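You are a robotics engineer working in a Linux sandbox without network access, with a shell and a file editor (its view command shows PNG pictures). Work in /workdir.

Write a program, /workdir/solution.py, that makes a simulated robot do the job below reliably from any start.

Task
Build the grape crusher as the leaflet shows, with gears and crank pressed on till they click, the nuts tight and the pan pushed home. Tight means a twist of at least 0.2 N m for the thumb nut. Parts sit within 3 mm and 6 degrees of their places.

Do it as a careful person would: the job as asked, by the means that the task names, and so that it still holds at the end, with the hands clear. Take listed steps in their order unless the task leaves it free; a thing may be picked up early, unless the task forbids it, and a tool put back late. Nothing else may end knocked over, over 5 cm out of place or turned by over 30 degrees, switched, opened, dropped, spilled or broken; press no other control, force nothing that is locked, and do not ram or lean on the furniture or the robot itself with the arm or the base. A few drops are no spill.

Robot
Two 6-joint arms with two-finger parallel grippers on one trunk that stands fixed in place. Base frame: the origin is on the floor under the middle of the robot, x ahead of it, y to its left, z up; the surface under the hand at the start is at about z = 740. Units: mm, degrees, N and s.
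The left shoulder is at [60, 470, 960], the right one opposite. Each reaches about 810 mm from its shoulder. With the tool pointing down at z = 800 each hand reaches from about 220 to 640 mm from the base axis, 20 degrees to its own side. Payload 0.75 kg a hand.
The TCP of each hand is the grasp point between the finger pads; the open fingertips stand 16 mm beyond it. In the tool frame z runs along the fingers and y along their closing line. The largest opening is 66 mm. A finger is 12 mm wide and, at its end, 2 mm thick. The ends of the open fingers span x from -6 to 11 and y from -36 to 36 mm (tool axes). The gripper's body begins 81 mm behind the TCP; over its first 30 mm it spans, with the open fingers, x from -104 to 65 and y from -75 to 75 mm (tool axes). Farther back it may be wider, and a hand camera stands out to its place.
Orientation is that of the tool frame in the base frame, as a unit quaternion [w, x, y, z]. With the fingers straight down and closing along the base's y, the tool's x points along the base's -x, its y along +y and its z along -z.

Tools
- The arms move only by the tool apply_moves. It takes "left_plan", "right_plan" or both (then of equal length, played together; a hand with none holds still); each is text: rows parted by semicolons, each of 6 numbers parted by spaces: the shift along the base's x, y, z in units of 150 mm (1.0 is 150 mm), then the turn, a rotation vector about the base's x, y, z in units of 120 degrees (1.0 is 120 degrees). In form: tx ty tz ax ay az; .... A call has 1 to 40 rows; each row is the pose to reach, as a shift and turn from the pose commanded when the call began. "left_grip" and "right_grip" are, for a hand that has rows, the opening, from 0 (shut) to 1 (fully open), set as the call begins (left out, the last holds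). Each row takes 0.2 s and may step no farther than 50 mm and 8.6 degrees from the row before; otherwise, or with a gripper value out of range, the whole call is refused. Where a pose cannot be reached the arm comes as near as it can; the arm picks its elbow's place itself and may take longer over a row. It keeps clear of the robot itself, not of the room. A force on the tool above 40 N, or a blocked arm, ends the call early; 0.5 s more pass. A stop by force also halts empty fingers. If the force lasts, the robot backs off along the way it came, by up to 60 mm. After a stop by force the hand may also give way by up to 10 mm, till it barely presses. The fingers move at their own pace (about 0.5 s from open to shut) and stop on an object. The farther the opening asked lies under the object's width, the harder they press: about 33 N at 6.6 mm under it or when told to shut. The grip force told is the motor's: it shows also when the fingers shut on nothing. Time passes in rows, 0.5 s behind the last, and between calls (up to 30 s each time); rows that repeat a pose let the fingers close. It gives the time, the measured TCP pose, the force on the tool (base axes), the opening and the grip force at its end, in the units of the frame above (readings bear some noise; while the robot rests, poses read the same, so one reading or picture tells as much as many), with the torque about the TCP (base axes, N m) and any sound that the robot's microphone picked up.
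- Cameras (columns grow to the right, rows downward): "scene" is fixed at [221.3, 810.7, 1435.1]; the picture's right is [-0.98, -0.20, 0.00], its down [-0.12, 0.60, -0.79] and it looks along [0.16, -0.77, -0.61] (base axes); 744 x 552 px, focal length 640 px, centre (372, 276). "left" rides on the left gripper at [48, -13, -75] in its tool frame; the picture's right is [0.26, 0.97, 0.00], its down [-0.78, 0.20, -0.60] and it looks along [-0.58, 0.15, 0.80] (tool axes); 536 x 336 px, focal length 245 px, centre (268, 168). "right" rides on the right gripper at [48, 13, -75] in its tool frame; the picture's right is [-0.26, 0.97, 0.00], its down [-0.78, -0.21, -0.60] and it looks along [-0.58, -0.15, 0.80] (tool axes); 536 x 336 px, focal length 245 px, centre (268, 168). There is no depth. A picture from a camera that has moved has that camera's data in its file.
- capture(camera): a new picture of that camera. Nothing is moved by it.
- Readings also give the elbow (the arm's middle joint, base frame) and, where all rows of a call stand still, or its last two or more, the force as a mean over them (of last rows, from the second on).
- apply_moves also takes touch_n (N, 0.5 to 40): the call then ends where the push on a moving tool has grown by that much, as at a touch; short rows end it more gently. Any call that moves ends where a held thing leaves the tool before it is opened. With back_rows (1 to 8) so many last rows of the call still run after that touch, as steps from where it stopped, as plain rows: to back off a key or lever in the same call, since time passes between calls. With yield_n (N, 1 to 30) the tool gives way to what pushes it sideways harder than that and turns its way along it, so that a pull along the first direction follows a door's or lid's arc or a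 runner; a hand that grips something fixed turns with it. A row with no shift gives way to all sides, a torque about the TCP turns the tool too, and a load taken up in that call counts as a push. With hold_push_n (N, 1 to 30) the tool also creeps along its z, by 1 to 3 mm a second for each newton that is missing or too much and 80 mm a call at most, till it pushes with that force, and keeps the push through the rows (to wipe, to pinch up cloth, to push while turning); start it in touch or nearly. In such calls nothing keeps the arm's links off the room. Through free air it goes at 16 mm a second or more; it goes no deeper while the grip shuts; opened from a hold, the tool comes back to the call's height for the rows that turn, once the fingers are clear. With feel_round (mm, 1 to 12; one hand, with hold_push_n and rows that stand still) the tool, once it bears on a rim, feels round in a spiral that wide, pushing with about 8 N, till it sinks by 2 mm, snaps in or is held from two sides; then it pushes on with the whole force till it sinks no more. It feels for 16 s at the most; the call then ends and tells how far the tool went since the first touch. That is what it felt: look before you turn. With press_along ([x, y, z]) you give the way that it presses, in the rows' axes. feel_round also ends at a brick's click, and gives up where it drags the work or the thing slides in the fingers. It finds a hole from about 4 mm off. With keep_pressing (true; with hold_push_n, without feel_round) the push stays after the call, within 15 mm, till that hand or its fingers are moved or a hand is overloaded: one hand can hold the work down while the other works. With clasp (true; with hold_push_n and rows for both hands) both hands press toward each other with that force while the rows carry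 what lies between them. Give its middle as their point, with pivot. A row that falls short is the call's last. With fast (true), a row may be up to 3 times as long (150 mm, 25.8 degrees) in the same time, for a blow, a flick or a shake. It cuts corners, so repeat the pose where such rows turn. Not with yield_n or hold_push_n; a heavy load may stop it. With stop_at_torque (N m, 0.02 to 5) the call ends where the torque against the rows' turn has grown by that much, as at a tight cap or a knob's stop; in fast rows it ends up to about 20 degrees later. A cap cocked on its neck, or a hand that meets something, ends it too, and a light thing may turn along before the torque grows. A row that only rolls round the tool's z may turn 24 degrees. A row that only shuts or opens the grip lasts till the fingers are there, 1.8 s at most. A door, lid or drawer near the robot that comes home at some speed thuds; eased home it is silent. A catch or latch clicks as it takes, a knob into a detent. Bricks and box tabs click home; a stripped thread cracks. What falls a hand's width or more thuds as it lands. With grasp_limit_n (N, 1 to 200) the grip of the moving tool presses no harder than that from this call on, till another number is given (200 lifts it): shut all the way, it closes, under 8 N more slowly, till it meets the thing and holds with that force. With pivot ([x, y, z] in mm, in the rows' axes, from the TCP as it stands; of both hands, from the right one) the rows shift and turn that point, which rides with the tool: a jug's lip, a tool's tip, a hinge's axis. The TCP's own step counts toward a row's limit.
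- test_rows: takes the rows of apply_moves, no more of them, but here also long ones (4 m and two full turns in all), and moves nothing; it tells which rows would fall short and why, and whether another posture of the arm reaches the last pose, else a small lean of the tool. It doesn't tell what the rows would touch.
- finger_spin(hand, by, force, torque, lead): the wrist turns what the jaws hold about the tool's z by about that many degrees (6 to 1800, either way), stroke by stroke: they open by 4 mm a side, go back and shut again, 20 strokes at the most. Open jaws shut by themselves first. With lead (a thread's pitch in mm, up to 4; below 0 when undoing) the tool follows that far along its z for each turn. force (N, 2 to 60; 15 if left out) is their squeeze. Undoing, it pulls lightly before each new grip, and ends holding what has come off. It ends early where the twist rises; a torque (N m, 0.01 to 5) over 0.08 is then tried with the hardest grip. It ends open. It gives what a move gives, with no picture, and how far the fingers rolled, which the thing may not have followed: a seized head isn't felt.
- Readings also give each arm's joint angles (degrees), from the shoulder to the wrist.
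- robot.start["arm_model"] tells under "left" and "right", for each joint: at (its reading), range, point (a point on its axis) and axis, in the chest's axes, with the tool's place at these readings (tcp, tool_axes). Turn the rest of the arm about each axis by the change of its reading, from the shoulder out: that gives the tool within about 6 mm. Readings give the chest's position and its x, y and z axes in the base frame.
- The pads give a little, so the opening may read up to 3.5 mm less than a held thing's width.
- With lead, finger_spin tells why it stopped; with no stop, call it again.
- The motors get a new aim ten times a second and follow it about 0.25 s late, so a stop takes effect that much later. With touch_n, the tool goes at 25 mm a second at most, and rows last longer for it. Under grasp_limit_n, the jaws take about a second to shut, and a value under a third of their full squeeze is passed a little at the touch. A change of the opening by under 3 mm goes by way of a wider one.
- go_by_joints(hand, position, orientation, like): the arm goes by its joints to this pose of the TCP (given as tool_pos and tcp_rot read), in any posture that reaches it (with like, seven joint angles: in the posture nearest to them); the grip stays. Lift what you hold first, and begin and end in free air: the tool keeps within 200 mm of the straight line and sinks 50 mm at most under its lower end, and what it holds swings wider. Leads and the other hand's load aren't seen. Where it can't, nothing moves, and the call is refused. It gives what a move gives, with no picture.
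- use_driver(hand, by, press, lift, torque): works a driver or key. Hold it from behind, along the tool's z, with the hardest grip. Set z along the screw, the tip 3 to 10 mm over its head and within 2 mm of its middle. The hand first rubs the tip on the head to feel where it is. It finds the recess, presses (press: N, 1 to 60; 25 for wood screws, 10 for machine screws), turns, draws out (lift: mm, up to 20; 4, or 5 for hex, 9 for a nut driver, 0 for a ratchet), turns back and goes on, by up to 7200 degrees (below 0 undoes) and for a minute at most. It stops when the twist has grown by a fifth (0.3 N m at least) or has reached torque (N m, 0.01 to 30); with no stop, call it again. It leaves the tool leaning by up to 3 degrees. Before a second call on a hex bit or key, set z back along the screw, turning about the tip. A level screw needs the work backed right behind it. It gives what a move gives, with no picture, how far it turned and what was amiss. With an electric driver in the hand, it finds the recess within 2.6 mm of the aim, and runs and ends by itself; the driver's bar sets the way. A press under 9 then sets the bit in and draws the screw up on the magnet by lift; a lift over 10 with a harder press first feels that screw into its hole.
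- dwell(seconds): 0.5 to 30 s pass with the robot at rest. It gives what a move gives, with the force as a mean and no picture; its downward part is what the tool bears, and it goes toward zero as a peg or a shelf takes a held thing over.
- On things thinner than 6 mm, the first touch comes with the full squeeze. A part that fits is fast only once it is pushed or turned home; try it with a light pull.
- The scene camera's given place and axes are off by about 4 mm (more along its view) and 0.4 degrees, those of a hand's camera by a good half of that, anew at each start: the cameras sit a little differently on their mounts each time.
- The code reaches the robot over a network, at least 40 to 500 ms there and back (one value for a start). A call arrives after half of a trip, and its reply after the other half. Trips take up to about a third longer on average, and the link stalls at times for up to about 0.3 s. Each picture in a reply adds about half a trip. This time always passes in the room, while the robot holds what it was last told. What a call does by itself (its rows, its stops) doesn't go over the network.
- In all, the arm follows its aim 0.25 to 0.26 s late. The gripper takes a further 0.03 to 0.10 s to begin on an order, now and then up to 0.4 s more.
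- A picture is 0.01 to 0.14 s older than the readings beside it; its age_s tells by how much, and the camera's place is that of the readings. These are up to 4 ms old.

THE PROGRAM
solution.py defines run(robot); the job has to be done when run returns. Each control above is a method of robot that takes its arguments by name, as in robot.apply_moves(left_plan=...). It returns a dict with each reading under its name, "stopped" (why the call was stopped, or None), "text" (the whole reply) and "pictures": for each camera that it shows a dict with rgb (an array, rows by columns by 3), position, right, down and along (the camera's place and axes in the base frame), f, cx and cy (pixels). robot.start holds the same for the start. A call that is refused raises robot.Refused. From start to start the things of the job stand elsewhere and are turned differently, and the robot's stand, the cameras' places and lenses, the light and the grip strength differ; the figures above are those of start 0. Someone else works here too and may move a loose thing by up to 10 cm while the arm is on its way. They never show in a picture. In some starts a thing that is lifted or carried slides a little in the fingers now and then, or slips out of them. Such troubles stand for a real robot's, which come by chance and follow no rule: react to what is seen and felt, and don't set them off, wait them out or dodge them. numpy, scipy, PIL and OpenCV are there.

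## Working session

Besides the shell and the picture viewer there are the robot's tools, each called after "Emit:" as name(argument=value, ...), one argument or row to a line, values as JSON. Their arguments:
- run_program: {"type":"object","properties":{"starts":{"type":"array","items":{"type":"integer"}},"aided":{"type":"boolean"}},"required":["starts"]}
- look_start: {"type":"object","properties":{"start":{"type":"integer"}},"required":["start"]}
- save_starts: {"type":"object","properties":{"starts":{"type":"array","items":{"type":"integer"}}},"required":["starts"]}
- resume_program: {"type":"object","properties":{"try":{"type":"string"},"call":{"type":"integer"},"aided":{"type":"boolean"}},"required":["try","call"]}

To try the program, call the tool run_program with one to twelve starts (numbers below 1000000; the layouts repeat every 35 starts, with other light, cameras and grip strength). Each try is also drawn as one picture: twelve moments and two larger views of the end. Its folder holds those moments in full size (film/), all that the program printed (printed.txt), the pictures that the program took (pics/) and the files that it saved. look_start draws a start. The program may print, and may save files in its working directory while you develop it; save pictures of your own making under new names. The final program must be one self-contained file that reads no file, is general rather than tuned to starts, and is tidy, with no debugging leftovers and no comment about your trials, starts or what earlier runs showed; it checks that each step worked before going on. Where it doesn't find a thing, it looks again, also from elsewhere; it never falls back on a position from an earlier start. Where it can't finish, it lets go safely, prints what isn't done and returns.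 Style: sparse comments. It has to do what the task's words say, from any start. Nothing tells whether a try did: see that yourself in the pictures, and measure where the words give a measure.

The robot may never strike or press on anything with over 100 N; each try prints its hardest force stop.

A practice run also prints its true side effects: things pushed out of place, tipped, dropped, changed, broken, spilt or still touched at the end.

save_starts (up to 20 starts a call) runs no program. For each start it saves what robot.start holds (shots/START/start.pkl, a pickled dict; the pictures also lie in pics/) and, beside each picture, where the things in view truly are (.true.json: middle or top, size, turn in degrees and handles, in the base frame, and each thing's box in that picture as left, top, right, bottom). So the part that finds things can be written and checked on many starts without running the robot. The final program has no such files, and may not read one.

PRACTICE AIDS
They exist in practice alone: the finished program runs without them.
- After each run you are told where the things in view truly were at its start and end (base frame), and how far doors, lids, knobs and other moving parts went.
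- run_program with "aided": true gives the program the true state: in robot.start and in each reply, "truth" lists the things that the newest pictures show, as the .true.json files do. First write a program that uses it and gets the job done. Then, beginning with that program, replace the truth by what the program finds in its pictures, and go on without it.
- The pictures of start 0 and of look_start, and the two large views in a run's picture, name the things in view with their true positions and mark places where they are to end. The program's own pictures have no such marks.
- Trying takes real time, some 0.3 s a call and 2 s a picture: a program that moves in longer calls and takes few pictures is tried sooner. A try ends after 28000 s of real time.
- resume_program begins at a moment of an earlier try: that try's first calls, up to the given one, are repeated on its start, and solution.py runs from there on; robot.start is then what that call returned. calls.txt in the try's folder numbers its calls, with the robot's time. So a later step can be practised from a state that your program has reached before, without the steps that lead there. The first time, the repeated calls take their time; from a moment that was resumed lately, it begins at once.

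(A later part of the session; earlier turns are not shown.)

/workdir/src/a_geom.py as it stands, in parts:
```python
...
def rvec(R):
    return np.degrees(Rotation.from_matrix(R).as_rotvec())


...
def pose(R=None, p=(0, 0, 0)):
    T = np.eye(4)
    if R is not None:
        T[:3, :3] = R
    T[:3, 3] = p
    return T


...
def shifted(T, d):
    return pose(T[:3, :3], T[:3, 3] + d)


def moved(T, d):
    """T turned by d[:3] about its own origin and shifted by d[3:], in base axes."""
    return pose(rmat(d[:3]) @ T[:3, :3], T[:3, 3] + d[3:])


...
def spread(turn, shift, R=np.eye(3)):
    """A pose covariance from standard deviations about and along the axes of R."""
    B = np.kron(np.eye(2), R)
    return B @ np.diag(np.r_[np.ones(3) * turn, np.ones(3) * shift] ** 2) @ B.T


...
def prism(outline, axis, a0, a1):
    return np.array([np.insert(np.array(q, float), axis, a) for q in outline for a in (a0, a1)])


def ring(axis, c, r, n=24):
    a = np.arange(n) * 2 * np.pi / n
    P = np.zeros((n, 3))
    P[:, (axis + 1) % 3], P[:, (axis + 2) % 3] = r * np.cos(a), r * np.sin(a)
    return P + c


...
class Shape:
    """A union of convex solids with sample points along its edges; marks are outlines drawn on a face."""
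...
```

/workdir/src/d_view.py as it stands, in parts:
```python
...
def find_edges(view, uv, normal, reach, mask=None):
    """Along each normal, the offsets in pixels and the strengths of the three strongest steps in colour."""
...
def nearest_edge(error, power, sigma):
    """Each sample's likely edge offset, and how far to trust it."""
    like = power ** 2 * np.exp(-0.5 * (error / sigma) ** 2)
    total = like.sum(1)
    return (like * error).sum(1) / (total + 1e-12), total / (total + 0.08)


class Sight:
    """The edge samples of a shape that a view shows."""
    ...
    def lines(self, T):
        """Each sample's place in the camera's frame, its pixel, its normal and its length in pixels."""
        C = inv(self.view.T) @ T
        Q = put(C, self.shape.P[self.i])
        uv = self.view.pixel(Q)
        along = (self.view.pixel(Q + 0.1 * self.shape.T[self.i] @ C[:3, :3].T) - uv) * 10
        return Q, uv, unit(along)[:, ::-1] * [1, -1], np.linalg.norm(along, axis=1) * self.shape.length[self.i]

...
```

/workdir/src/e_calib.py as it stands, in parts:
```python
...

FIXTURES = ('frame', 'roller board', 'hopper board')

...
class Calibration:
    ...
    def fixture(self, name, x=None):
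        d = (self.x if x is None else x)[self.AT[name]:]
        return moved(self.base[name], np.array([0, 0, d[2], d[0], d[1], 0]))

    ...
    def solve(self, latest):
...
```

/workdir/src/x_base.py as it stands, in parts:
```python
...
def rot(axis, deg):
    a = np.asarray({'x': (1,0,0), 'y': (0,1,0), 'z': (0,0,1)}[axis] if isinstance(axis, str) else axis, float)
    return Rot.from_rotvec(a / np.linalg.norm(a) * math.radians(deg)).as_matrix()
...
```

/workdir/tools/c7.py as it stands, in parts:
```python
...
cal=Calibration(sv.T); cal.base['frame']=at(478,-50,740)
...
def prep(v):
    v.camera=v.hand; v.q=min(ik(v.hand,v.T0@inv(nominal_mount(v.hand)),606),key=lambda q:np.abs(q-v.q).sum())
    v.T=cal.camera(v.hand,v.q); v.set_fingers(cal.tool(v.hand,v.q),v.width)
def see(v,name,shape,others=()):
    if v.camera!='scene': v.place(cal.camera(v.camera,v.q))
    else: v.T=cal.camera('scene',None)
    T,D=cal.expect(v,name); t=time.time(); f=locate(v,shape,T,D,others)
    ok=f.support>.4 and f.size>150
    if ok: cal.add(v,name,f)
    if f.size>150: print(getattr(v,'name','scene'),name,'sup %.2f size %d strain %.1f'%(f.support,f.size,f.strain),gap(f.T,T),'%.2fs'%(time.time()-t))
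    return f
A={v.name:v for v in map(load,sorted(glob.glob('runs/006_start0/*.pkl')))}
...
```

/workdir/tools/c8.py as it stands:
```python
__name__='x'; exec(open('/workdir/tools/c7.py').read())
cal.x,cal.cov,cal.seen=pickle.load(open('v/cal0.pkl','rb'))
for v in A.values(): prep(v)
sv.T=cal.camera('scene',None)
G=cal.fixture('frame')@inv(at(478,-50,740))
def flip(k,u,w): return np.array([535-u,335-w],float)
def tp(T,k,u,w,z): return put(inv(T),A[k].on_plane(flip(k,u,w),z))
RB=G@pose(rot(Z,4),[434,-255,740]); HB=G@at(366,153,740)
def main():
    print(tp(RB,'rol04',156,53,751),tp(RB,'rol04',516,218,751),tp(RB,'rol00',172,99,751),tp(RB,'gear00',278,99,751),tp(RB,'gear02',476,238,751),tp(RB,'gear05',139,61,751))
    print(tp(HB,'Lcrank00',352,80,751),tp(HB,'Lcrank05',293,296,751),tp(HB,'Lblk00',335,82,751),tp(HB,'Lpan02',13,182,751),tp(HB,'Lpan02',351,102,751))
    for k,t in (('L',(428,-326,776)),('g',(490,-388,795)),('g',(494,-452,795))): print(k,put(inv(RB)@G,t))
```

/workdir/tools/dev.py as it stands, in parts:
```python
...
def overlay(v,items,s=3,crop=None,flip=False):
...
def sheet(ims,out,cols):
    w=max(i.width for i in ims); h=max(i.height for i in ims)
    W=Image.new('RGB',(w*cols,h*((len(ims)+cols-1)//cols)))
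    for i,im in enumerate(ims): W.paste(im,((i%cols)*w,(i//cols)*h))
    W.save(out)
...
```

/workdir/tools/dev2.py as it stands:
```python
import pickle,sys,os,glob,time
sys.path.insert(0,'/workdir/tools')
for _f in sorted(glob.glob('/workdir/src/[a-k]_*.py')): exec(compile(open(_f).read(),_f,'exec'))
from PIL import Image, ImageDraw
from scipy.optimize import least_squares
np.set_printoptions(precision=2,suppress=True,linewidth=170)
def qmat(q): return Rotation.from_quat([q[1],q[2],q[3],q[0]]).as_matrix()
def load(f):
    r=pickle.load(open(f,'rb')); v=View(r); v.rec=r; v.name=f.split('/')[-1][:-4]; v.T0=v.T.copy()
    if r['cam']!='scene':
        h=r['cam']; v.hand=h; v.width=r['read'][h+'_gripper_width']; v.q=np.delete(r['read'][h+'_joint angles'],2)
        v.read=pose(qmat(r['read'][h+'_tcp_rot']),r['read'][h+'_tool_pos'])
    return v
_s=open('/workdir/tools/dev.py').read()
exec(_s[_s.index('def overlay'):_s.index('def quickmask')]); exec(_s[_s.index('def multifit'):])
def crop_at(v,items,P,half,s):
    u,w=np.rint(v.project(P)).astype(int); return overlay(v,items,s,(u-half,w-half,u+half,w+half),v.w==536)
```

View /workdir/v/a.png

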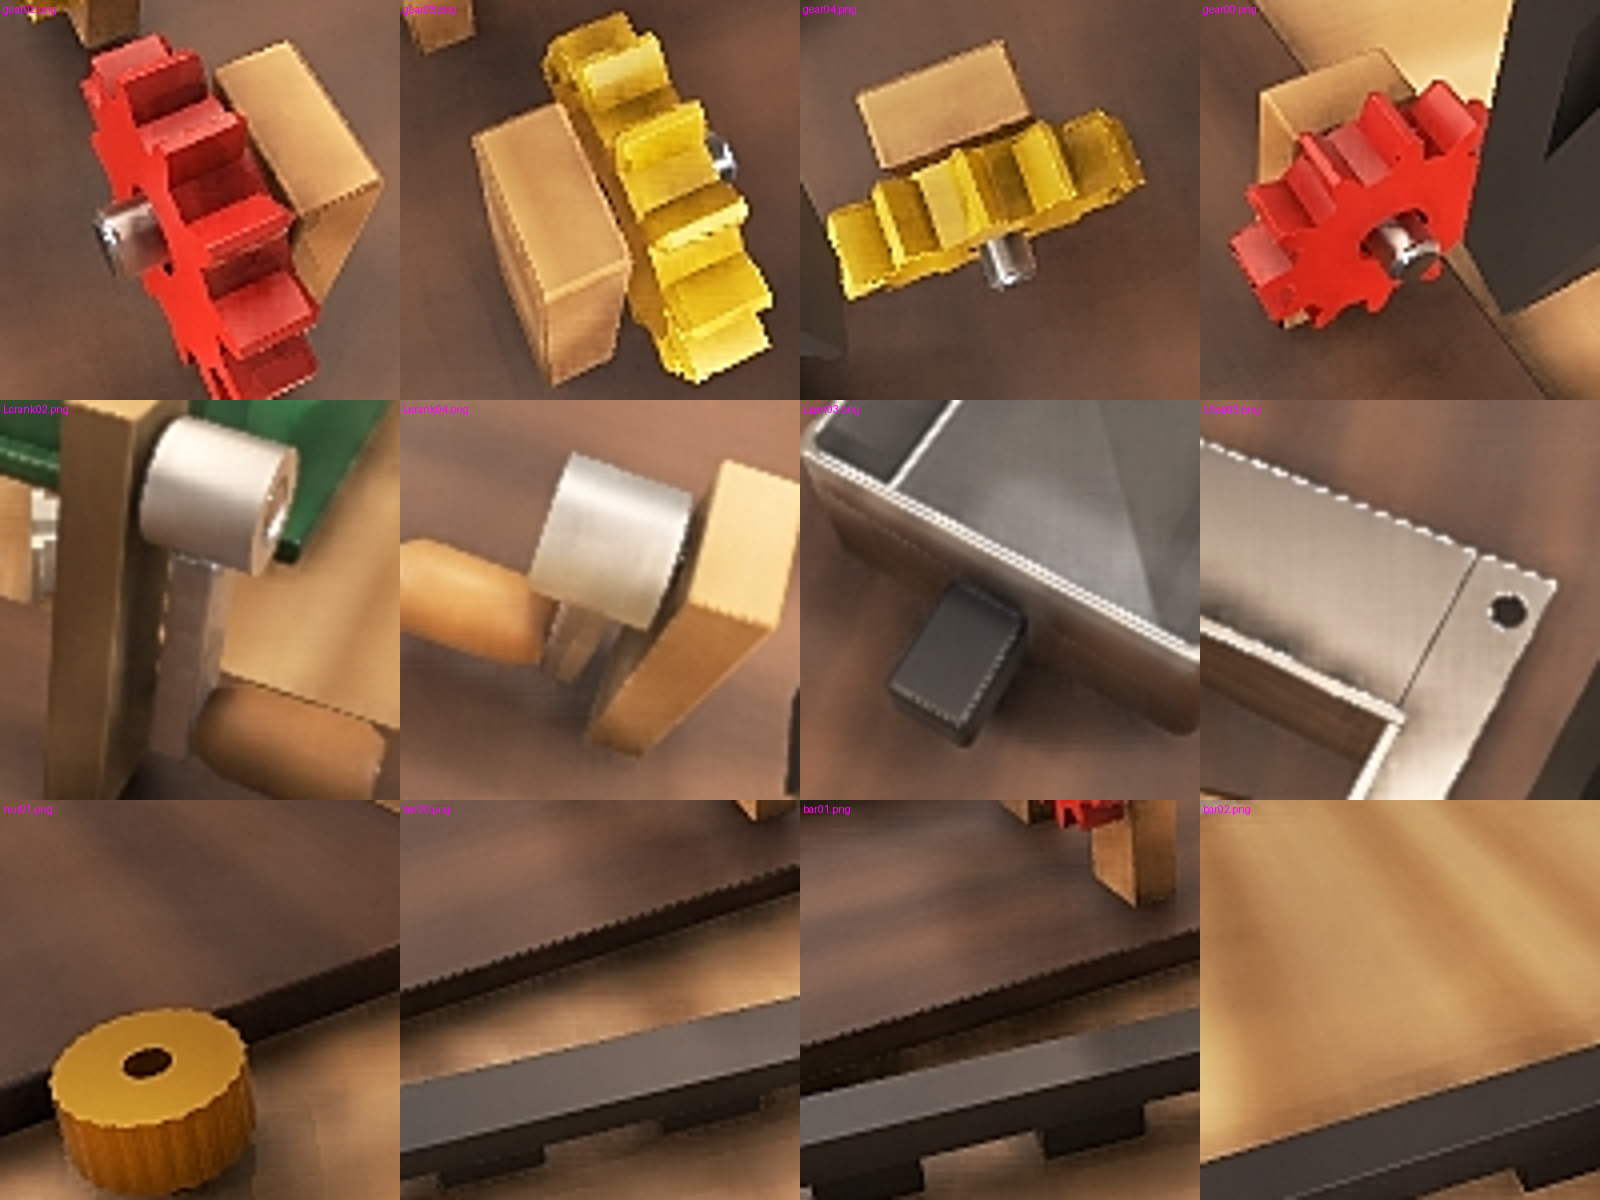

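```bash
cd /workdir && cat >> tools/dev2.py <<'E'
def shapefit(build,P0,views,T,sched,fixed=(),step=2,pw=.3,doubt=None,slack=(.15,.4),others=(),verbose=True):
    "build(p)->(solids,marks); one pose, per-view slack"
    ks=[k for k in P0 if k not in fixed]; p=dict(P0); T0=T.copy(); K=len(ks); off=np.zeros((len(views),6))
    L=np.linalg.inv(spread(5,5) if doubt is None else doubt); S=np.linalg.inv(spread(*slack))
    for sg in sched:
        so,mk=build(p); sh=Shape(so,step,mk)
        def pts(x):
            q=dict(p); q.update(zip(ks,x)); so,mk=build(q); V=np.vstack(list(so)+[m for m,_ in mk]); return V[sh.a]*(1-sh.t)+V[sh.b]*sh.t
        x0=np.array([p[k] for k in ks],float); dP=np.array([(pts(x0+.01*e)-sh.P)/.01 for e in np.eye(K)]).reshape(K,len(sh.P),3)
        N=K+6+6*len(views); H=np.zeros((N,N)); g=np.zeros(N); rs=[]
        for j,v in enumerate(views):
            U=moved(T,off[j]); s=Sight(v,sh,U,others); b=slice(K+6+6*j,K+12+6*j); H[b,b]+=S; g[b]-=S@off[j]
            if len(s.i)<5: rs.append(0); continue
            Q,uv,n,size=s.lines(U); e,tr=nearest_edge(*find_edges(v,uv,n,max(3,round(2.5*sg))),sg)
            a=(np.c_[n,-(n*Q[:,:2]).sum(1)/Q[:,2]]*v.f/Q[:,2:])@v.T[:3,:3].T
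            Jp=np.hstack([np.cross(sh.P[s.i]@U[:3,:3].T,a)*math.pi/180,a]); Jk=np.einsum('kni,ni->nk',dP[:,s.i],a@U[:3,:3])
            J=np.hstack([Jk,Jp,Jp]); w=tr*np.minimum(size,14)*np.where(s.outline,1,.6)/(8*sg**2); ix=np.r_[np.arange(K+6),K+6+6*j+np.arange(6)]
            H[np.ix_(ix,ix)]+=J.T@(J*w[:,None]); g[ix]+=J.T@(w*e); rs.append(tr@size/size.sum())
        H[:K,:K]+=np.eye(K)*pw**2*(1 if sg<3.5 else 10); H[K:K+6,K:K+6]+=L; g[K:K+6]+=L@gap(T0,T)
        dx=np.linalg.solve(H,g)
        for k,d_ in zip(ks,dx): p[k]+=d_
        T=moved(T,dx[K:K+6]); off+=dx[K+6:].reshape(-1,6)
    if verbose: print({k:round(float(v),1) for k,v in p.items()},np.array(rs),gap(T,T0))
    so,mk=build(p); return p,Shape(so,step,mk),[moved(T,d) for d in off],T
def getter(p): return lambda s:[p[k] for k in s.split()]
SCH=(6,5,4,4,3,3,2,2,1.5,1.5,1,1,.8,.8,.7,.7,.7)
E
cat > tools/c9.py <<'E'
exec(open('/workdir/tools/c8.py').read())
def roller(p,y,tip,n=10):
    r0,r1,b,sr,st,s2,rear=getter(p)('r0 r1 b sr st s2 rear'); c=np.array([0,y,p['az']]); 
    return [cyl(0,c,r1,-b,b,40),cyl(0,c,sr,-st,rear),cyl(0,c,s2,-tip,-st)]
def build(p):
    g=getter(p); x0,x1,y0,y1,h,cx,ct,cw,ci,cz,ctop,px,pt,pw_,ph,gy,gz,pr,pl=g('x0 x1 y0 y1 h cx ct cw ci cz ctop px pt pw ph gy gz pr pl')
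    S=[box(x0,x1,y0,y1,0,h)]
    for y in (0,-70):
        for s in (-1,1):
            a,b=s*cx-ct,s*cx+ct; S.append(box(a,b,y-cw,y+cw,h,cz))
            for t in (-1,1): S.append(prism([(y+t*cw,cz),(y+t*ci,cz),(y+t*ci,ctop-p['cc']),(y+t*(ci+p['cd']),ctop),(y+t*cw,ctop)],0,a,b))
    for y in (gy,gy-64):
        S+=[box(px,px+pt,y-pw_,y+pw_,h,ph),cyl(0,np.array([0,y,gz]),pr,px-pl,px)]
    return S+roller(p,0,p['tipS'])+roller(p,-70,p['tipL']),[]
P0=dict(x0=-125,x1=175,y0=-230,y1=30,h=11,cx=47,ct=3,cw=13,ci=6,cz=31,ctop=42,cc=3,cd=2,px=47,pt=10,pw=10,ph=68,gy=-136,gz=57,pr=3,pl=18,r0=18,r1=19.5,b=40,sr=5,st=60,s2=4.5,rear=58,az=36,tipS=73,tipL=93)
V=[v for k,v in A.items() if k[:3] in('rol','gea','nut') or k in('f05','f09','f10')]
T=RB@at(7.5,0,0)
if __name__=='x':
    sh=Shape(*build(P0)[:1],3)
    p,sh,Ts,T=shapefit(build,P0,V,T,SCH,fixed=['r0'],doubt=spread([.01,.01,2],[3,3,.01]))
    pickle.dump((p,T),open('v/rb.pkl','wb'))
    sheet([overlay(V[i],[(sh,Ts[i])],3,(130,20,400,280),True) for i in [[v.name for v in V].index(k) for k in ('rol01','rol03','gear02','rol02')]],'v/a.png',2)
E
time python tools/c9.py
```

```text
{'x0': -120.0, 'x1': 180.2, 'y0': -227.6, 'y1': 32.0, 'h': 8.7, 'cx': 46.1, 'ct': 0.0, 'cw': 14.4, 'ci': 2.0, 'cz': 31.8, 'ctop': 39.2, 'cc': 5.4, 'cd': 1.8, 'px': 50.4, 'pt': 11.4, 'pw': 10.8, 'ph': 68.3, 'gy': -136.2, 'gz': 55.8, 'pr': 1.0, 'pl': 18.9, 'r0': 18.0, 'r1': 19.6, 'b': 39.5, 'sr': 2.3, 'st': 59.7, 's2': 1.9, 'rear': 60.5, 'az': 34.2, 'tipS': 70.3, 'tipL': 90.5} [0.87 0.72 0.87 0.72 0.64 0.78 0.78 0.74 0.84 0.7  0.71 0.75 0.78 0.85 0.7  0.82] [-0.01  0.   -0.32 -2.4  -1.03  0.01]
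real	0m5.190s
user	0m9.041s
sys	0m0.347s
```

View /workdir/v/a.png

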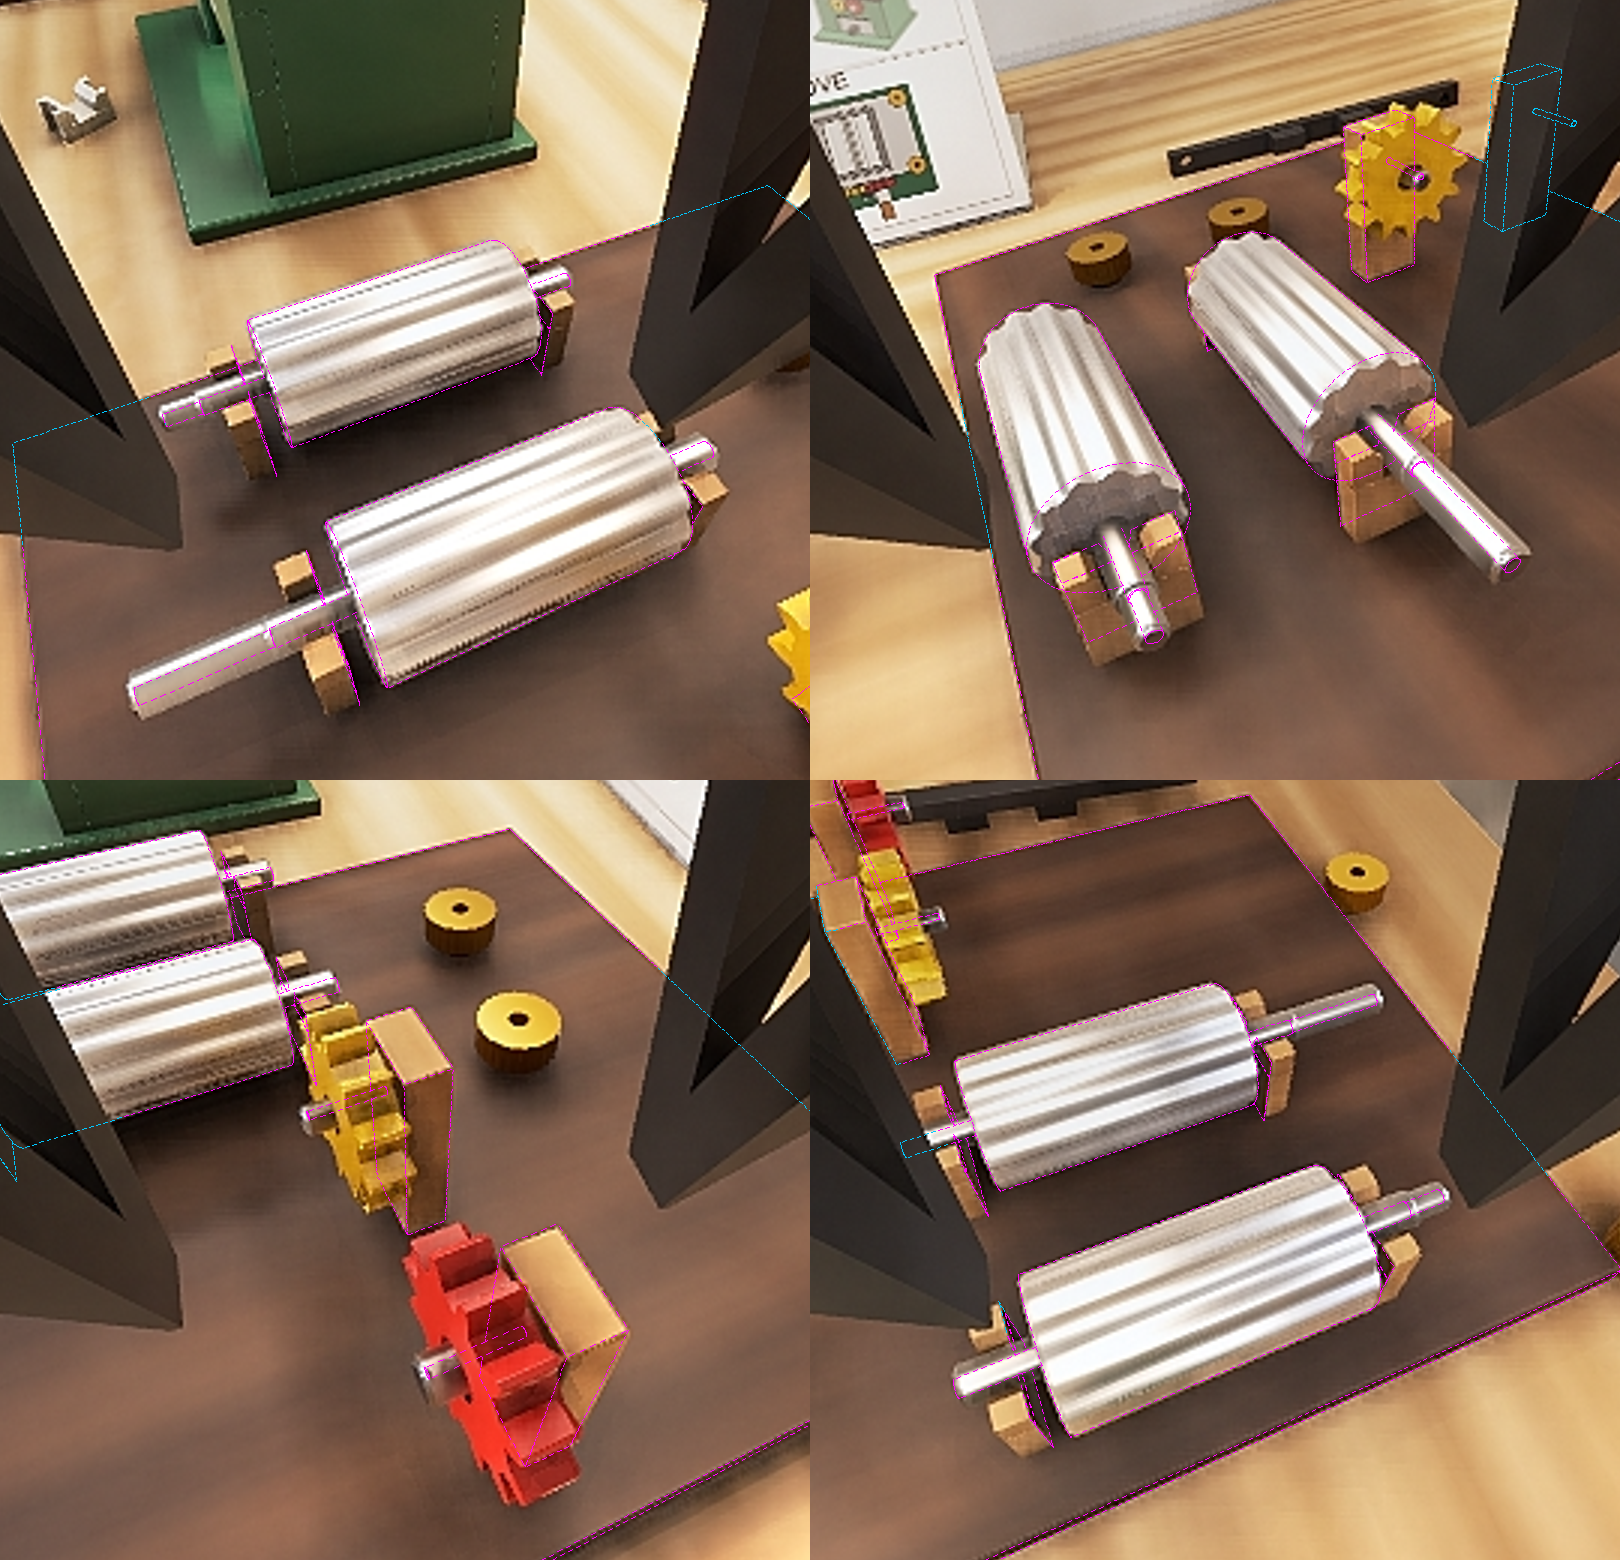

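```bash
cd /workdir && cat > tools/c10.py <<'E'
exec(open('/workdir/tools/c9.py').read().split("if __name__")[0])
p,T=pickle.load(open('v/rb.pkl','rb'))
T=shifted(T,[0,0,-1.8])
p.update(h=10.6,az=36,cx=50,ct=4,cw=14,ci=5.6,cz=31,ctop=41,cc=3,cd=2,sr=5,s2=4.5,pr=3,gz=57,ph=70)
FS=(2,2,1.5,1.5,1.2,1,1,.8,.8,.7,.7,.7)
def gear(p):
    r0,r1,rm,w0,wm,w1,t,br=getter(p)('r0 r1 rm w0 wm w1 t br')
    tooth=prism([(r0-1,w0),(rm,wm),(r1,w1),(r1,-w1),(rm,-wm),(r0-1,-w0)],0,-t,t)
    return [cyl(0,np.zeros(3),r0,-t,t,28)]+[tooth@rot(X,k*360/14).T for k in range(14)],[(ring(0,s*t*X,br),s*X) for s in (-1,1)]
G0=dict(r0=17.5,r1=24,rm=21,w0=2.4,wm=1.9,w1=.7,t=5,br=5)
gs=Shape(*gear(G0)[:1],2,gear(G0)[1]); GV=[A[k] for k in A if k[:4]=='gear' or k in('rol01','rol00','rol03')]
GT=[]
for y in (-136.2,-200.2):
    fs=[Fit(gs,GV,T@pose(rot(X,a),[43,y,55]),spread(3,2)) for a in np.arange(0,25.7,4)]
    f=max(fs,key=lambda f:f.support); g,gs,Ts,U=shapefit(gear,G0,GV,f.T,FS,step=1.5); G0=g; GT.append((gs,U)); print('gear',(inv(T)@U)[:3,3],rvec((inv(T)@U)[:3,:3]))
p,sh,Ts,T=shapefit(build,p,V,T,FS,fixed=['r0','az','sr','s2','pr'],doubt=spread([.01,.01,2],[3,3,3]),others=GT)
pickle.dump((p,T,G0),open('v/rb2.pkl','wb'))
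ix=[v.name for v in V].index
ims=[crop_at(V[ix(k)],[(sh,Ts[ix(k)])],put(T,P),40,5) for k,P in (('rol01',[-70,-70,36]),('rol03',[-55,0,33]),('rol02',[-55,0,33]),('rol02',[50,0,33]))]
ims+=[crop_at(A[k],[GT[j]],GT[j][1][:3,3],40,5) for k,j in (('gear01',0),('gear01',1),('gear02',1),('gear04',0))]
sheet(ims,'v/a.png',4)
E
time python tools/c10.py
```

```text
{'r0': 18.1, 'r1': 24.1, 'rm': 19.7, 'w0': 1.9, 'wm': 1.2, 'w1': 0.8, 't': 5.3, 'br': 5.0} [0.6  0.5  0.76 0.63 0.75 0.71 0.57 0.54 0.6 ] [ 0.13 -0.17 -0.21  0.28  0.06  0.04]
gear [  42.5  -136.11   56.34] [15.98 -0.17 -0.88]
{'r0': 18.5, 'r1': 24.4, 'rm': 17.7, 'w0': 0.5, 'wm': 0.6, 'w1': 0.6, 't': 5.3, 'br': 6.1} [0.55 0.43 0.66 0.69 0.68 0.66 0.   0.   0.  ] [ 0.35  0.11 -0.25  0.   -0.09 -0.  ]
gear [  42.27 -200.61   56.08] [12.1   0.3  -0.53]
{'x0': -119.5, 'x1': 179.2, 'y0': -227.1, 'y1': 31.5, 'h': 11.3, 'cx': 50.0, 'ct': 4.0, 'cw': 13.9, 'ci': 5.6, 'cz': 33.4, 'ctop': 41.4, 'cc': 4.8, 'cd': 2.2, 'px': 50.3, 'pt': 11.4, 'pw': 10.8, 'ph': 70.1, 'gy': -136.0, 'gz': 55.8, 'pr': 3.0, 'pl': 19.9, 'r0': 18.0, 'r1': 19.6, 'b': 39.5, 'sr': 5.0, 'st': 60.3, 's2': 4.5, 'rear': 59.4, 'az': 36.0, 'tipS': 69.5, 'tipL': 90.6} [0.83 0.73 0.72 0.84 0.8  0.86 0.83 0.85 0.88 0.7  0.74 0.83 0.83 0.88 0.81 0.87] [-0.01  0.    0.   -0.31  0.    1.16]
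real	0m5.427s
user	0m8.888s
sys	0m0.260s
```

View /workdir/v/a.png

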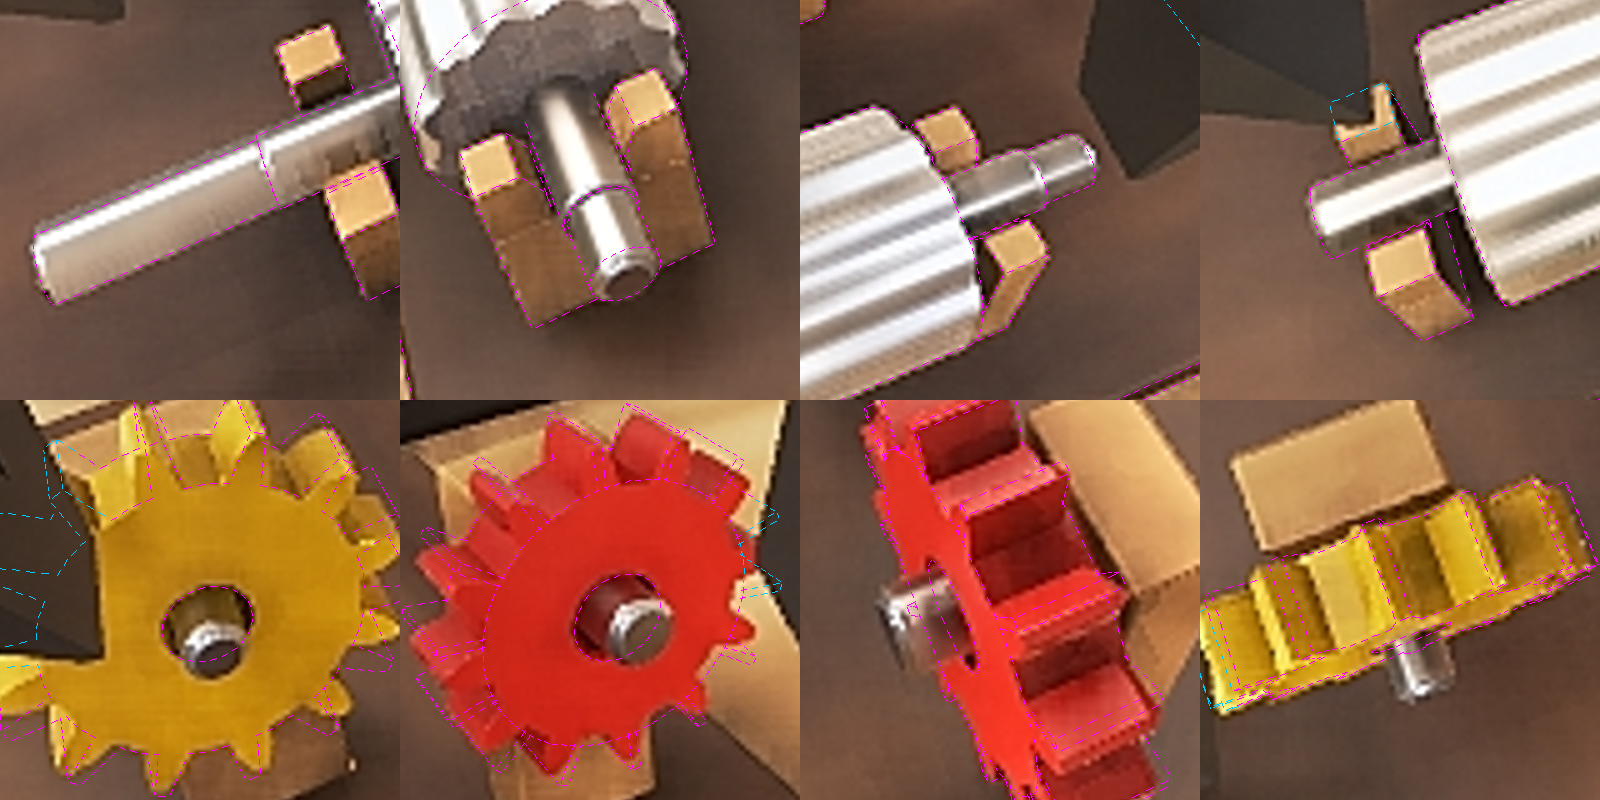

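```bash
cd /workdir && cat > tools/c11.py <<'E'
exec(open('/workdir/tools/c9.py').read().split("if __name__")[0])
p,T,_=pickle.load(open('v/rb2.pkl','rb'))
FS=(2,2,1.5,1.5,1.2,1,1,.8,.8,.7,.7,.7)
def gear(p):
    r0,r1,rm,w0,wm,w1,t,br=getter(p)('r0 r1 rm w0 wm w1 t br')
    tooth=prism([(r0-1,w0),(rm,wm),(r1,w1),(r1,-w1),(rm,-wm),(r0-1,-w0)],0,-t,t)
    return [cyl(0,np.zeros(3),r0,-t,t,2*N)]+[tooth@rot(X,k*360/N).T for k in range(N)],[(ring(0,s*t*X,br),s*X) for s in (-1,1)]
G0=dict(r0=18,r1=23.6,rm=21,w0=2.4,wm=1.8,w1=.7,t=5.3,br=5.5)
GV=[A[k] for k in A if k[:4]=='gear' or k in('rol01','rol00','rol03')]
ims=[]
for N in (12,13,14,15):
  gs=Shape(*gear(G0)[:1],2,gear(G0)[1])
  for y in (-136.2,-200.2):
    fs=[Fit(gs,GV,T@pose(rot(X,a),[42.5,y,55]),spread(3,2)) for a in np.arange(0,360/N,4)]
    f=max(fs,key=lambda f:f.support); print(N,f.support)
    if f.support>.69:
        g,g2,Ts,U=shapefit(gear,G0,GV,f.T,FS[3:],step=1.5,fixed=['rm']); print('gear',(inv(T)@U)[:3,3],rvec((inv(T)@U)[:3,:3]))
        ims+=[crop_at(GV[j],[(g2,Ts[j])],U[:3,3],40,5) for j in (1,2)]
if ims: sheet(ims,'v/a.png',4)
E
time python tools/c11.py
```

```text
12 0.8340071967611056
{'r0': 17.8, 'r1': 23.4, 'rm': 21.0, 'w0': 3.0, 'wm': 1.6, 'w1': 0.8, 't': 5.4, 'br': 5.0} [0.82 0.85 0.84 0.76 0.83 0.81 0.81 0.83 0.85] [-0.03  0.02  0.01 -0.01  0.02  0.2 ]
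gear [  42.64 -136.14   55.5 ] [0.1  0.25 0.01]
12 0.8127836408269694
{'r0': 17.8, 'r1': 23.4, 'rm': 21.0, 'w0': 2.7, 'wm': 1.8, 'w1': 0.8, 't': 5.3, 'br': 5.9} [0.8  0.77 0.8  0.77 0.79 0.76 0.   0.   0.  ] [ 0.07 -0.15  0.05 -0.01  0.07  0.23]
gear [  42.54 -200.35   55.52] [30.18  0.48 -0.07]
13 0.7100488632215364
{'r0': 19.1, 'r1': 24.3, 'rm': 21.0, 'w0': 3.2, 'wm': 2.0, 'w1': 0.0, 't': 5.4, 'br': 5.0} [0.72 0.55 0.79 0.76 0.84 0.81 0.68 0.65 0.67] [ 0.31  0.07  0.35  0.09  0.12 -0.88]
gear [  42.48 -135.93   53.95] [8.75 0.82 0.16]
13 0.7167177599528697
{'r0': 19.4, 'r1': 24.2, 'rm': 21.0, 'w0': 2.0, 'wm': 2.2, 'w1': 0.1, 't': 5.3, 'br': 6.8} [0.69 0.55 0.71 0.7  0.74 0.71 0.   0.   0.  ] [ 1.32  0.19 -0.15 -0.02 -0.16 -0.73]
gear [  42.17 -200.71   54.36] [ 6.69  1.18 -0.36]
14 0.660801756499774
14 0.6501294271164431
15 0.6554652350824269
15 0.6612836007123226
real	0m4.608s
user	0m4.747s
sys	0m0.136s
```

```bash
cd /workdir && cat > tools/c12.py <<'E'
exec(open('/workdir/tools/c8.py').read())
FS=(2,2,1.5,1.5,1.2,1,1,.8,.8,.7,.7,.7)
def hb(p):
    x0,x1,y0,y1,h,px,pt,pw_,ph,hx0,hx1,hr,hz,ax0,ax1,aw,az,kz,kr,kx=getter(p)('x0 x1 y0 y1 h px pt pw ph hx0 hx1 hr hz ax0 ax1 aw az kz kr kx')
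    return [box(x0,x1,y0,y1,0,h),box(px,px+pt,-pw_,pw_,h,ph),cyl(0,Z*hz,hr,hx0,hx1),box(ax0,ax1,-aw,aw,az,hz),np.vstack([cyl(0,Z*kz,kr,kx+5,ax0-6),cyl(0,Z*kz,kr*.8,kx,ax0)])],[(ring(0,np.array([hx0,0,hz]),p['br']),-X)]
P0=dict(x0=-77,x1=222,y0=-40,y1=220,h=11,px=24,pt=11,pw=11,ph=95,hx0=2,hx1=22,hr=11,hz=82,ax0=11,ax1=18,aw=6,az=25,kz=32,kr=8,kx=-22,br=6)
V=[v for k,v in A.items() if k[:4] in('Lcra','Lpan','Lblk','Lhop')]
b=Shape([hb(P0)[0][0]],4); f=Fit(b,V,HB,spread([.01,.01,2],[5,5,1]),(8,6,5,4,3,2,1.5,1,1)); print(gap(f.T,HB),f.support)
cal.base['hopper board']=f.T; cal.base['hopper board'][2,3]=740
for v in V: see(v,'hopper board',b)
cal.solve(99)
for v in A.values(): prep(v)
print(cal.x[:22]); T=cal.fixture('hopper board'); print(gap(T,cal.fixture('frame')))
V=[v for k,v in A.items() if k[:4] in('Lcra',) or k=='Lpan02']
so,mk=hb(P0); sh=Shape(so,2,mk)
ims=[crop_at(v,[(sh,T)],put(T,[10,0,60]),55,3) for v in V[:6]]
p,sh,Ts,T2=shapefit(hb,P0,V,T,(4,3,3)+FS,doubt=spread([.01,.01,1],[.01,3,.01]))
ims+=[crop_at(v,[(sh,U)],put(T,[10,0,60]),55,3) for v,U in zip(V[:6],Ts)]
sheet(ims,'v/a.png',6)
pickle.dump((cal.x,cal.cov,cal.seen,cal.base),open('v/cal1.pkl','wb'))
E
time python tools/c12.py | tail -8
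```

```text
Lpan00 hopper board sup 0.66 size 830 strain 1.6 [ 0.05  0.03  0.01  0.21  0.38 -0.24] 0.02s
Lpan01 hopper board sup 0.63 size 337 strain 1.4 [-0.05  0.    0.02 -0.4  -0.11  0.08] 0.02s
Lpan02 hopper board sup 0.82 size 955 strain 1.9 [ 0.14  0.01  0.05  0.09 -0.2  -0.15] 0.02s
Lpan03 hopper board sup 0.76 size 438 strain 0.3 [ 0.03  0.02  0.05 -0.06  0.06 -0.05] 0.02s
Lpan04 hopper board sup 0.73 size 608 strain 0.9 [ 0.06  0.01  0.01 -0.18  0.28  0.05] 0.02s
[-0.83  0.36  0.11  2.02 -0.8   2.61 -0.17 -0.03  0.32  0.21  0.03 -0.06  0.   -0.59  2.29  3.83 -0.17  0.11  0.   -1.83  2.85 -1.98]
[  -0.     -0.     -0.11 -112.27  202.89    0.  ]
{'x0': -77.3, 'x1': 224.5, 'y0': -42.1, 'y1': 217.7, 'h': 9.4, 'px': 23.6, 'pt': 11.8, 'pw': 10.7, 'ph': 95.0, 'hx0': 3.4, 'hx1': 21.8, 'hr': 10.6, 'hz': 80.5, 'ax0': 9.8, 'ax1': 17.4, 'aw': 6.6, 'az': 29.3, 'kz': 34.2, 'kr': 8.7, 'kx': -22.6, 'br': 6.1} [0.73 0.8  0.81 0.79 0.82 0.81 0.85] [ 0.   -0.    0.11 -0.    1.7   0.  ]
real	0m3.507s
user	0m4.401s
sys	0m0.176s
```

View /workdir/v/a.png

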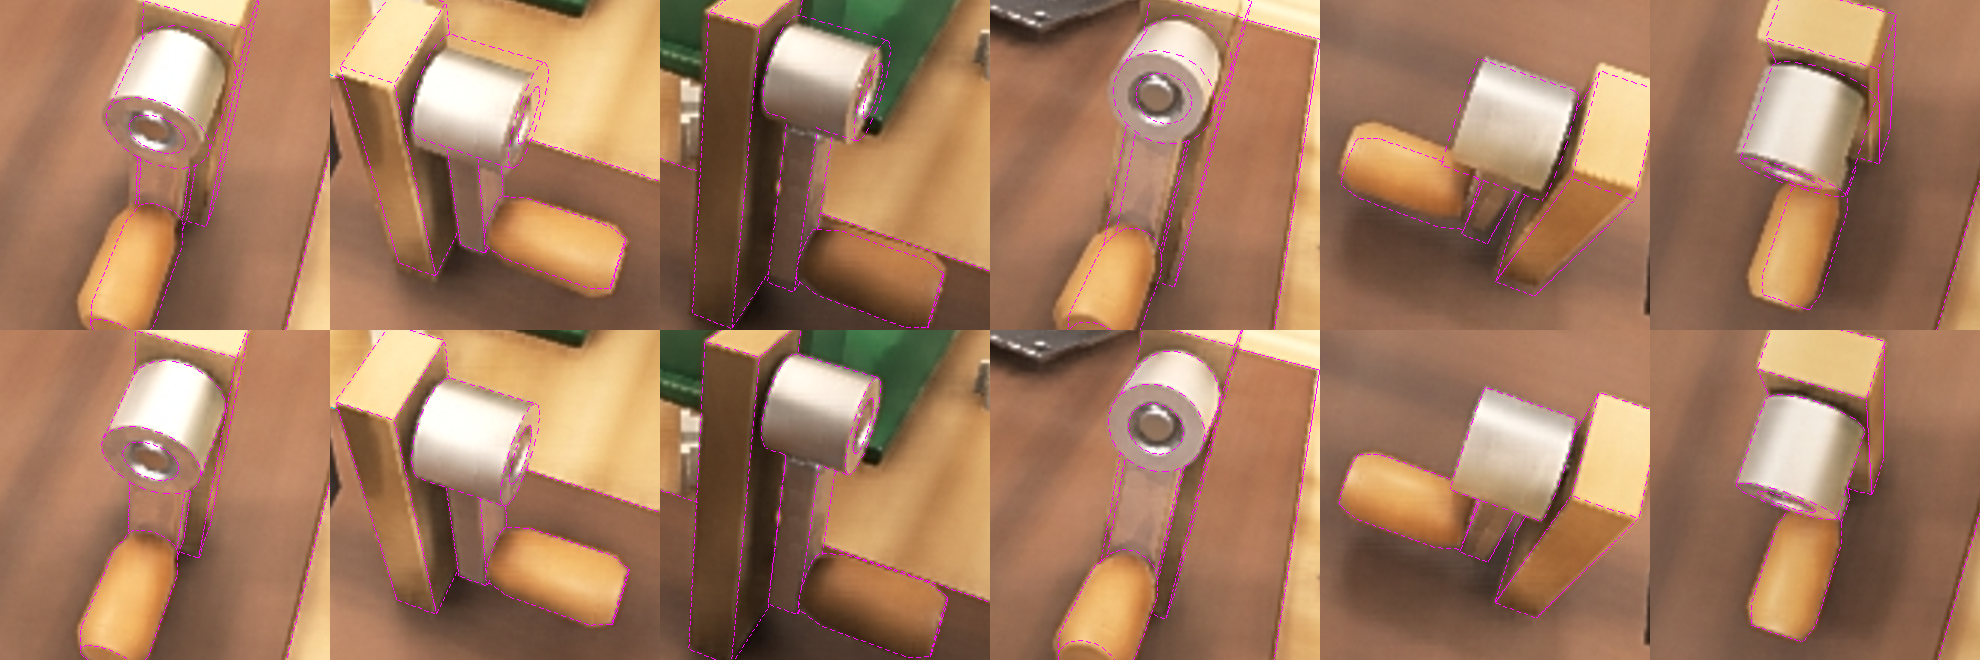

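```bash
cd /workdir && cat > tools/c13.py <<'E'
exec(open('/workdir/tools/c8.py').read())
cal.x,cal.cov,cal.seen,cal.base=pickle.load(open('v/cal1.pkl','rb'))
for v in A.values(): prep(v)
FS=(2,2,1.5,1.5,1.2,1,1,.8,.8,.7,.7,.7)
def TT(c,yaw): return G@pose(rot(Z,yaw),c)
def pan(p):
    L,W,H,t,r,hw,h0,h1,hl,b=getter(p)('L W H t r hw h0 h1 hl b')
    S=[box(-L+t,L-t,-W+t,W-t,-H,-H+b),box(-L-hl,-L,-hw,hw,h0,h1)]
    for s in (-1,1):
        S+=[box(s*(L-t),s*L,-W+r,W-r,-H,H),box(-L+r,L-r,s*(W-t),s*W,-H,H)]
        for u in (-1,1): S.append(prism([(s*L,u*(W-r)),(s*(L-.3*r),u*(W-.3*r)),(s*(L-r),u*W),(s*(L-r),u*(W-t)),(s*(L-t),u*(W-r))],2,-H,H))
    return S,[]
def hop(p):
    a,b,t,ia,ib,oa,ob,H,w,hr=getter(p)('a b t ia ib oa ob H w hr'); S=[];M=[]
    for s in (-1,1):
        S+=[box(s*ia,s*a,-b,b,0,t),box(-ia,ia,s*ib,s*b,0,t)]
        S.append(np.array([(s*(x+d),u*(y+d),z) for x,y,z in ((ia,ib,t),(oa,ob,H)) for d in (0,w) for u in (-1,1)]))
        S.append(np.array([(u*(x+d),s*(y+d),z) for x,y,z in ((ia,ib,t),(oa,ob,H)) for d in (0,w) for u in (-1,1)]))
        M+=[(ring(2,np.array([s*p['sx'],u*p['sy'],t]),hr,12),Z) for u in (-1,1)]
    return S,M
def blk(p):
    W,L,H,fw,ft,b,ui,uz,ut=getter(p)('W L H fw ft b ui uz ut'); S=[box(-L,L,-W,W,-H,b)]
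    for s in (-1,1):
        S.append(prism([(s*W,b),(s*ui,b),(s*ui,uz),(s*ut,H),(s*W,H)],0,-L,L))
        for u in (-1,1): S.append(box(u*L,u*(L-ft),s*W,s*fw,-H,H))
    return S,[]
def nut(p):
    r,h,z0,cr,br=getter(p)('r h z0 cr br'); c=np.zeros(3)
    return [cyl(2,c,r,z0,h),cyl(2,c,cr,-8,z0)],[(ring(2,Z*h,br,12),Z)]
def bar(p):
    w,L,z0,z1,zl,a,b,lw,hr=getter(p)('w L z0 z1 zl a b lw hr')
    return [box(-w,w,-L,L,z0,z1)]+[box(-lw,lw,s*a,s*b,zl,z0) for s in (-1,1)],[(ring(2,np.array([0,s*p['sy'],z]),hr,12),n) for s in (-1,1) for z,n in ((z1,Z),(z0,-Z))]
def do(build,P0,keys,T,half,s,show,fixed=(),sched=(4,3,3)+FS,step=1.5,pre=(6,5,4,3,2,2)):
    V=[v for k,v in A.items() if k.startswith(keys)]; so,mk=build(P0)
    T=Fit(Shape(so,step,mk),V,T,spread(2,3),pre).T
    p,sh,Ts,T=shapefit(build,P0,V,T,sched,fixed=fixed,step=step); print((inv(G)@T)[:3,3],rvec(T[:3,:3]))
    return [crop_at(V[j],[(sh,Ts[j])],put(T,sh.mid),half,s) for j in show]
if __name__=='x':
  ims=do(pan,dict(L=50,W=44.5,H=22,t=2,r=5,hw=7,h0=-4,h1=10,hl=24,b=2),('Lpan',),TT([348,315,773],171)@at(12,0,0),100,2,(0,1,2,3))
  ims+=do(hop,dict(a=57,b=90,t=2,ia=36,ib=30,oa=40,ob=48,H=50,w=2,hr=4,sx=50,sy=80),('Lhop',),TT([601,258,751],-105),100,2,(0,1,2,3))
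  ims+=do(blk,dict(W=10,L=9,H=8.5,fw=14,ft=2.5,b=-3,ui=5.5,uz=3,ut=8),('Lblk',),TT([472,389,748],45),40,5,(0,2,4,5),sched=FS,step=1,pre=(4,3,2,2,1.5))
  sheet(ims,'v/a.png',4)
E
time python tools/c13.py
```

```text
{'L': 48.7, 'W': 43.8, 'H': 21.3, 't': 0.1, 'r': 0.5, 'hw': 7.8, 'h0': 4.7, 'h1': 5.3, 'hl': 24.8, 'b': -0.1} [0.82 0.78 0.82 0.83 0.83] [-0.52 -0.72  0.4   0.02 -0.41  0.45]
[335.83 317.89 771.89] [  0.43   0.55 171.21]
{'a': 57.0, 'b': 90.3, 't': 1.0, 'ia': 40.0, 'ib': 33.4, 'oa': 44.9, 'ob': 41.9, 'H': 48.0, 'w': 0.1, 'hr': 3.7, 'sx': 50.2, 'sy': 80.3} [0.85 0.82 0.82 0.82] [-0.84 -2.46 -0.05  0.14 -0.06  1.68]
[597.73 259.33 751.87] [  -5.47    4.52 -104.27]
{'W': 10.1, 'L': 9.1, 'H': 8.2, 'fw': 13.9, 'ft': 2.7, 'b': -0.9, 'ui': 5.4, 'uz': 4.8, 'ut': 10.2} [0.8  0.8  0.74 0.75 0.8  0.85 0.76] [-0.52  0.57  0.06 -0.02 -0.01 -0.03]
[471.64 390.43 749.26] [ 0.5  -0.27 45.62]
real	0m2.738s
user	0m2.895s
sys	0m0.104s
```

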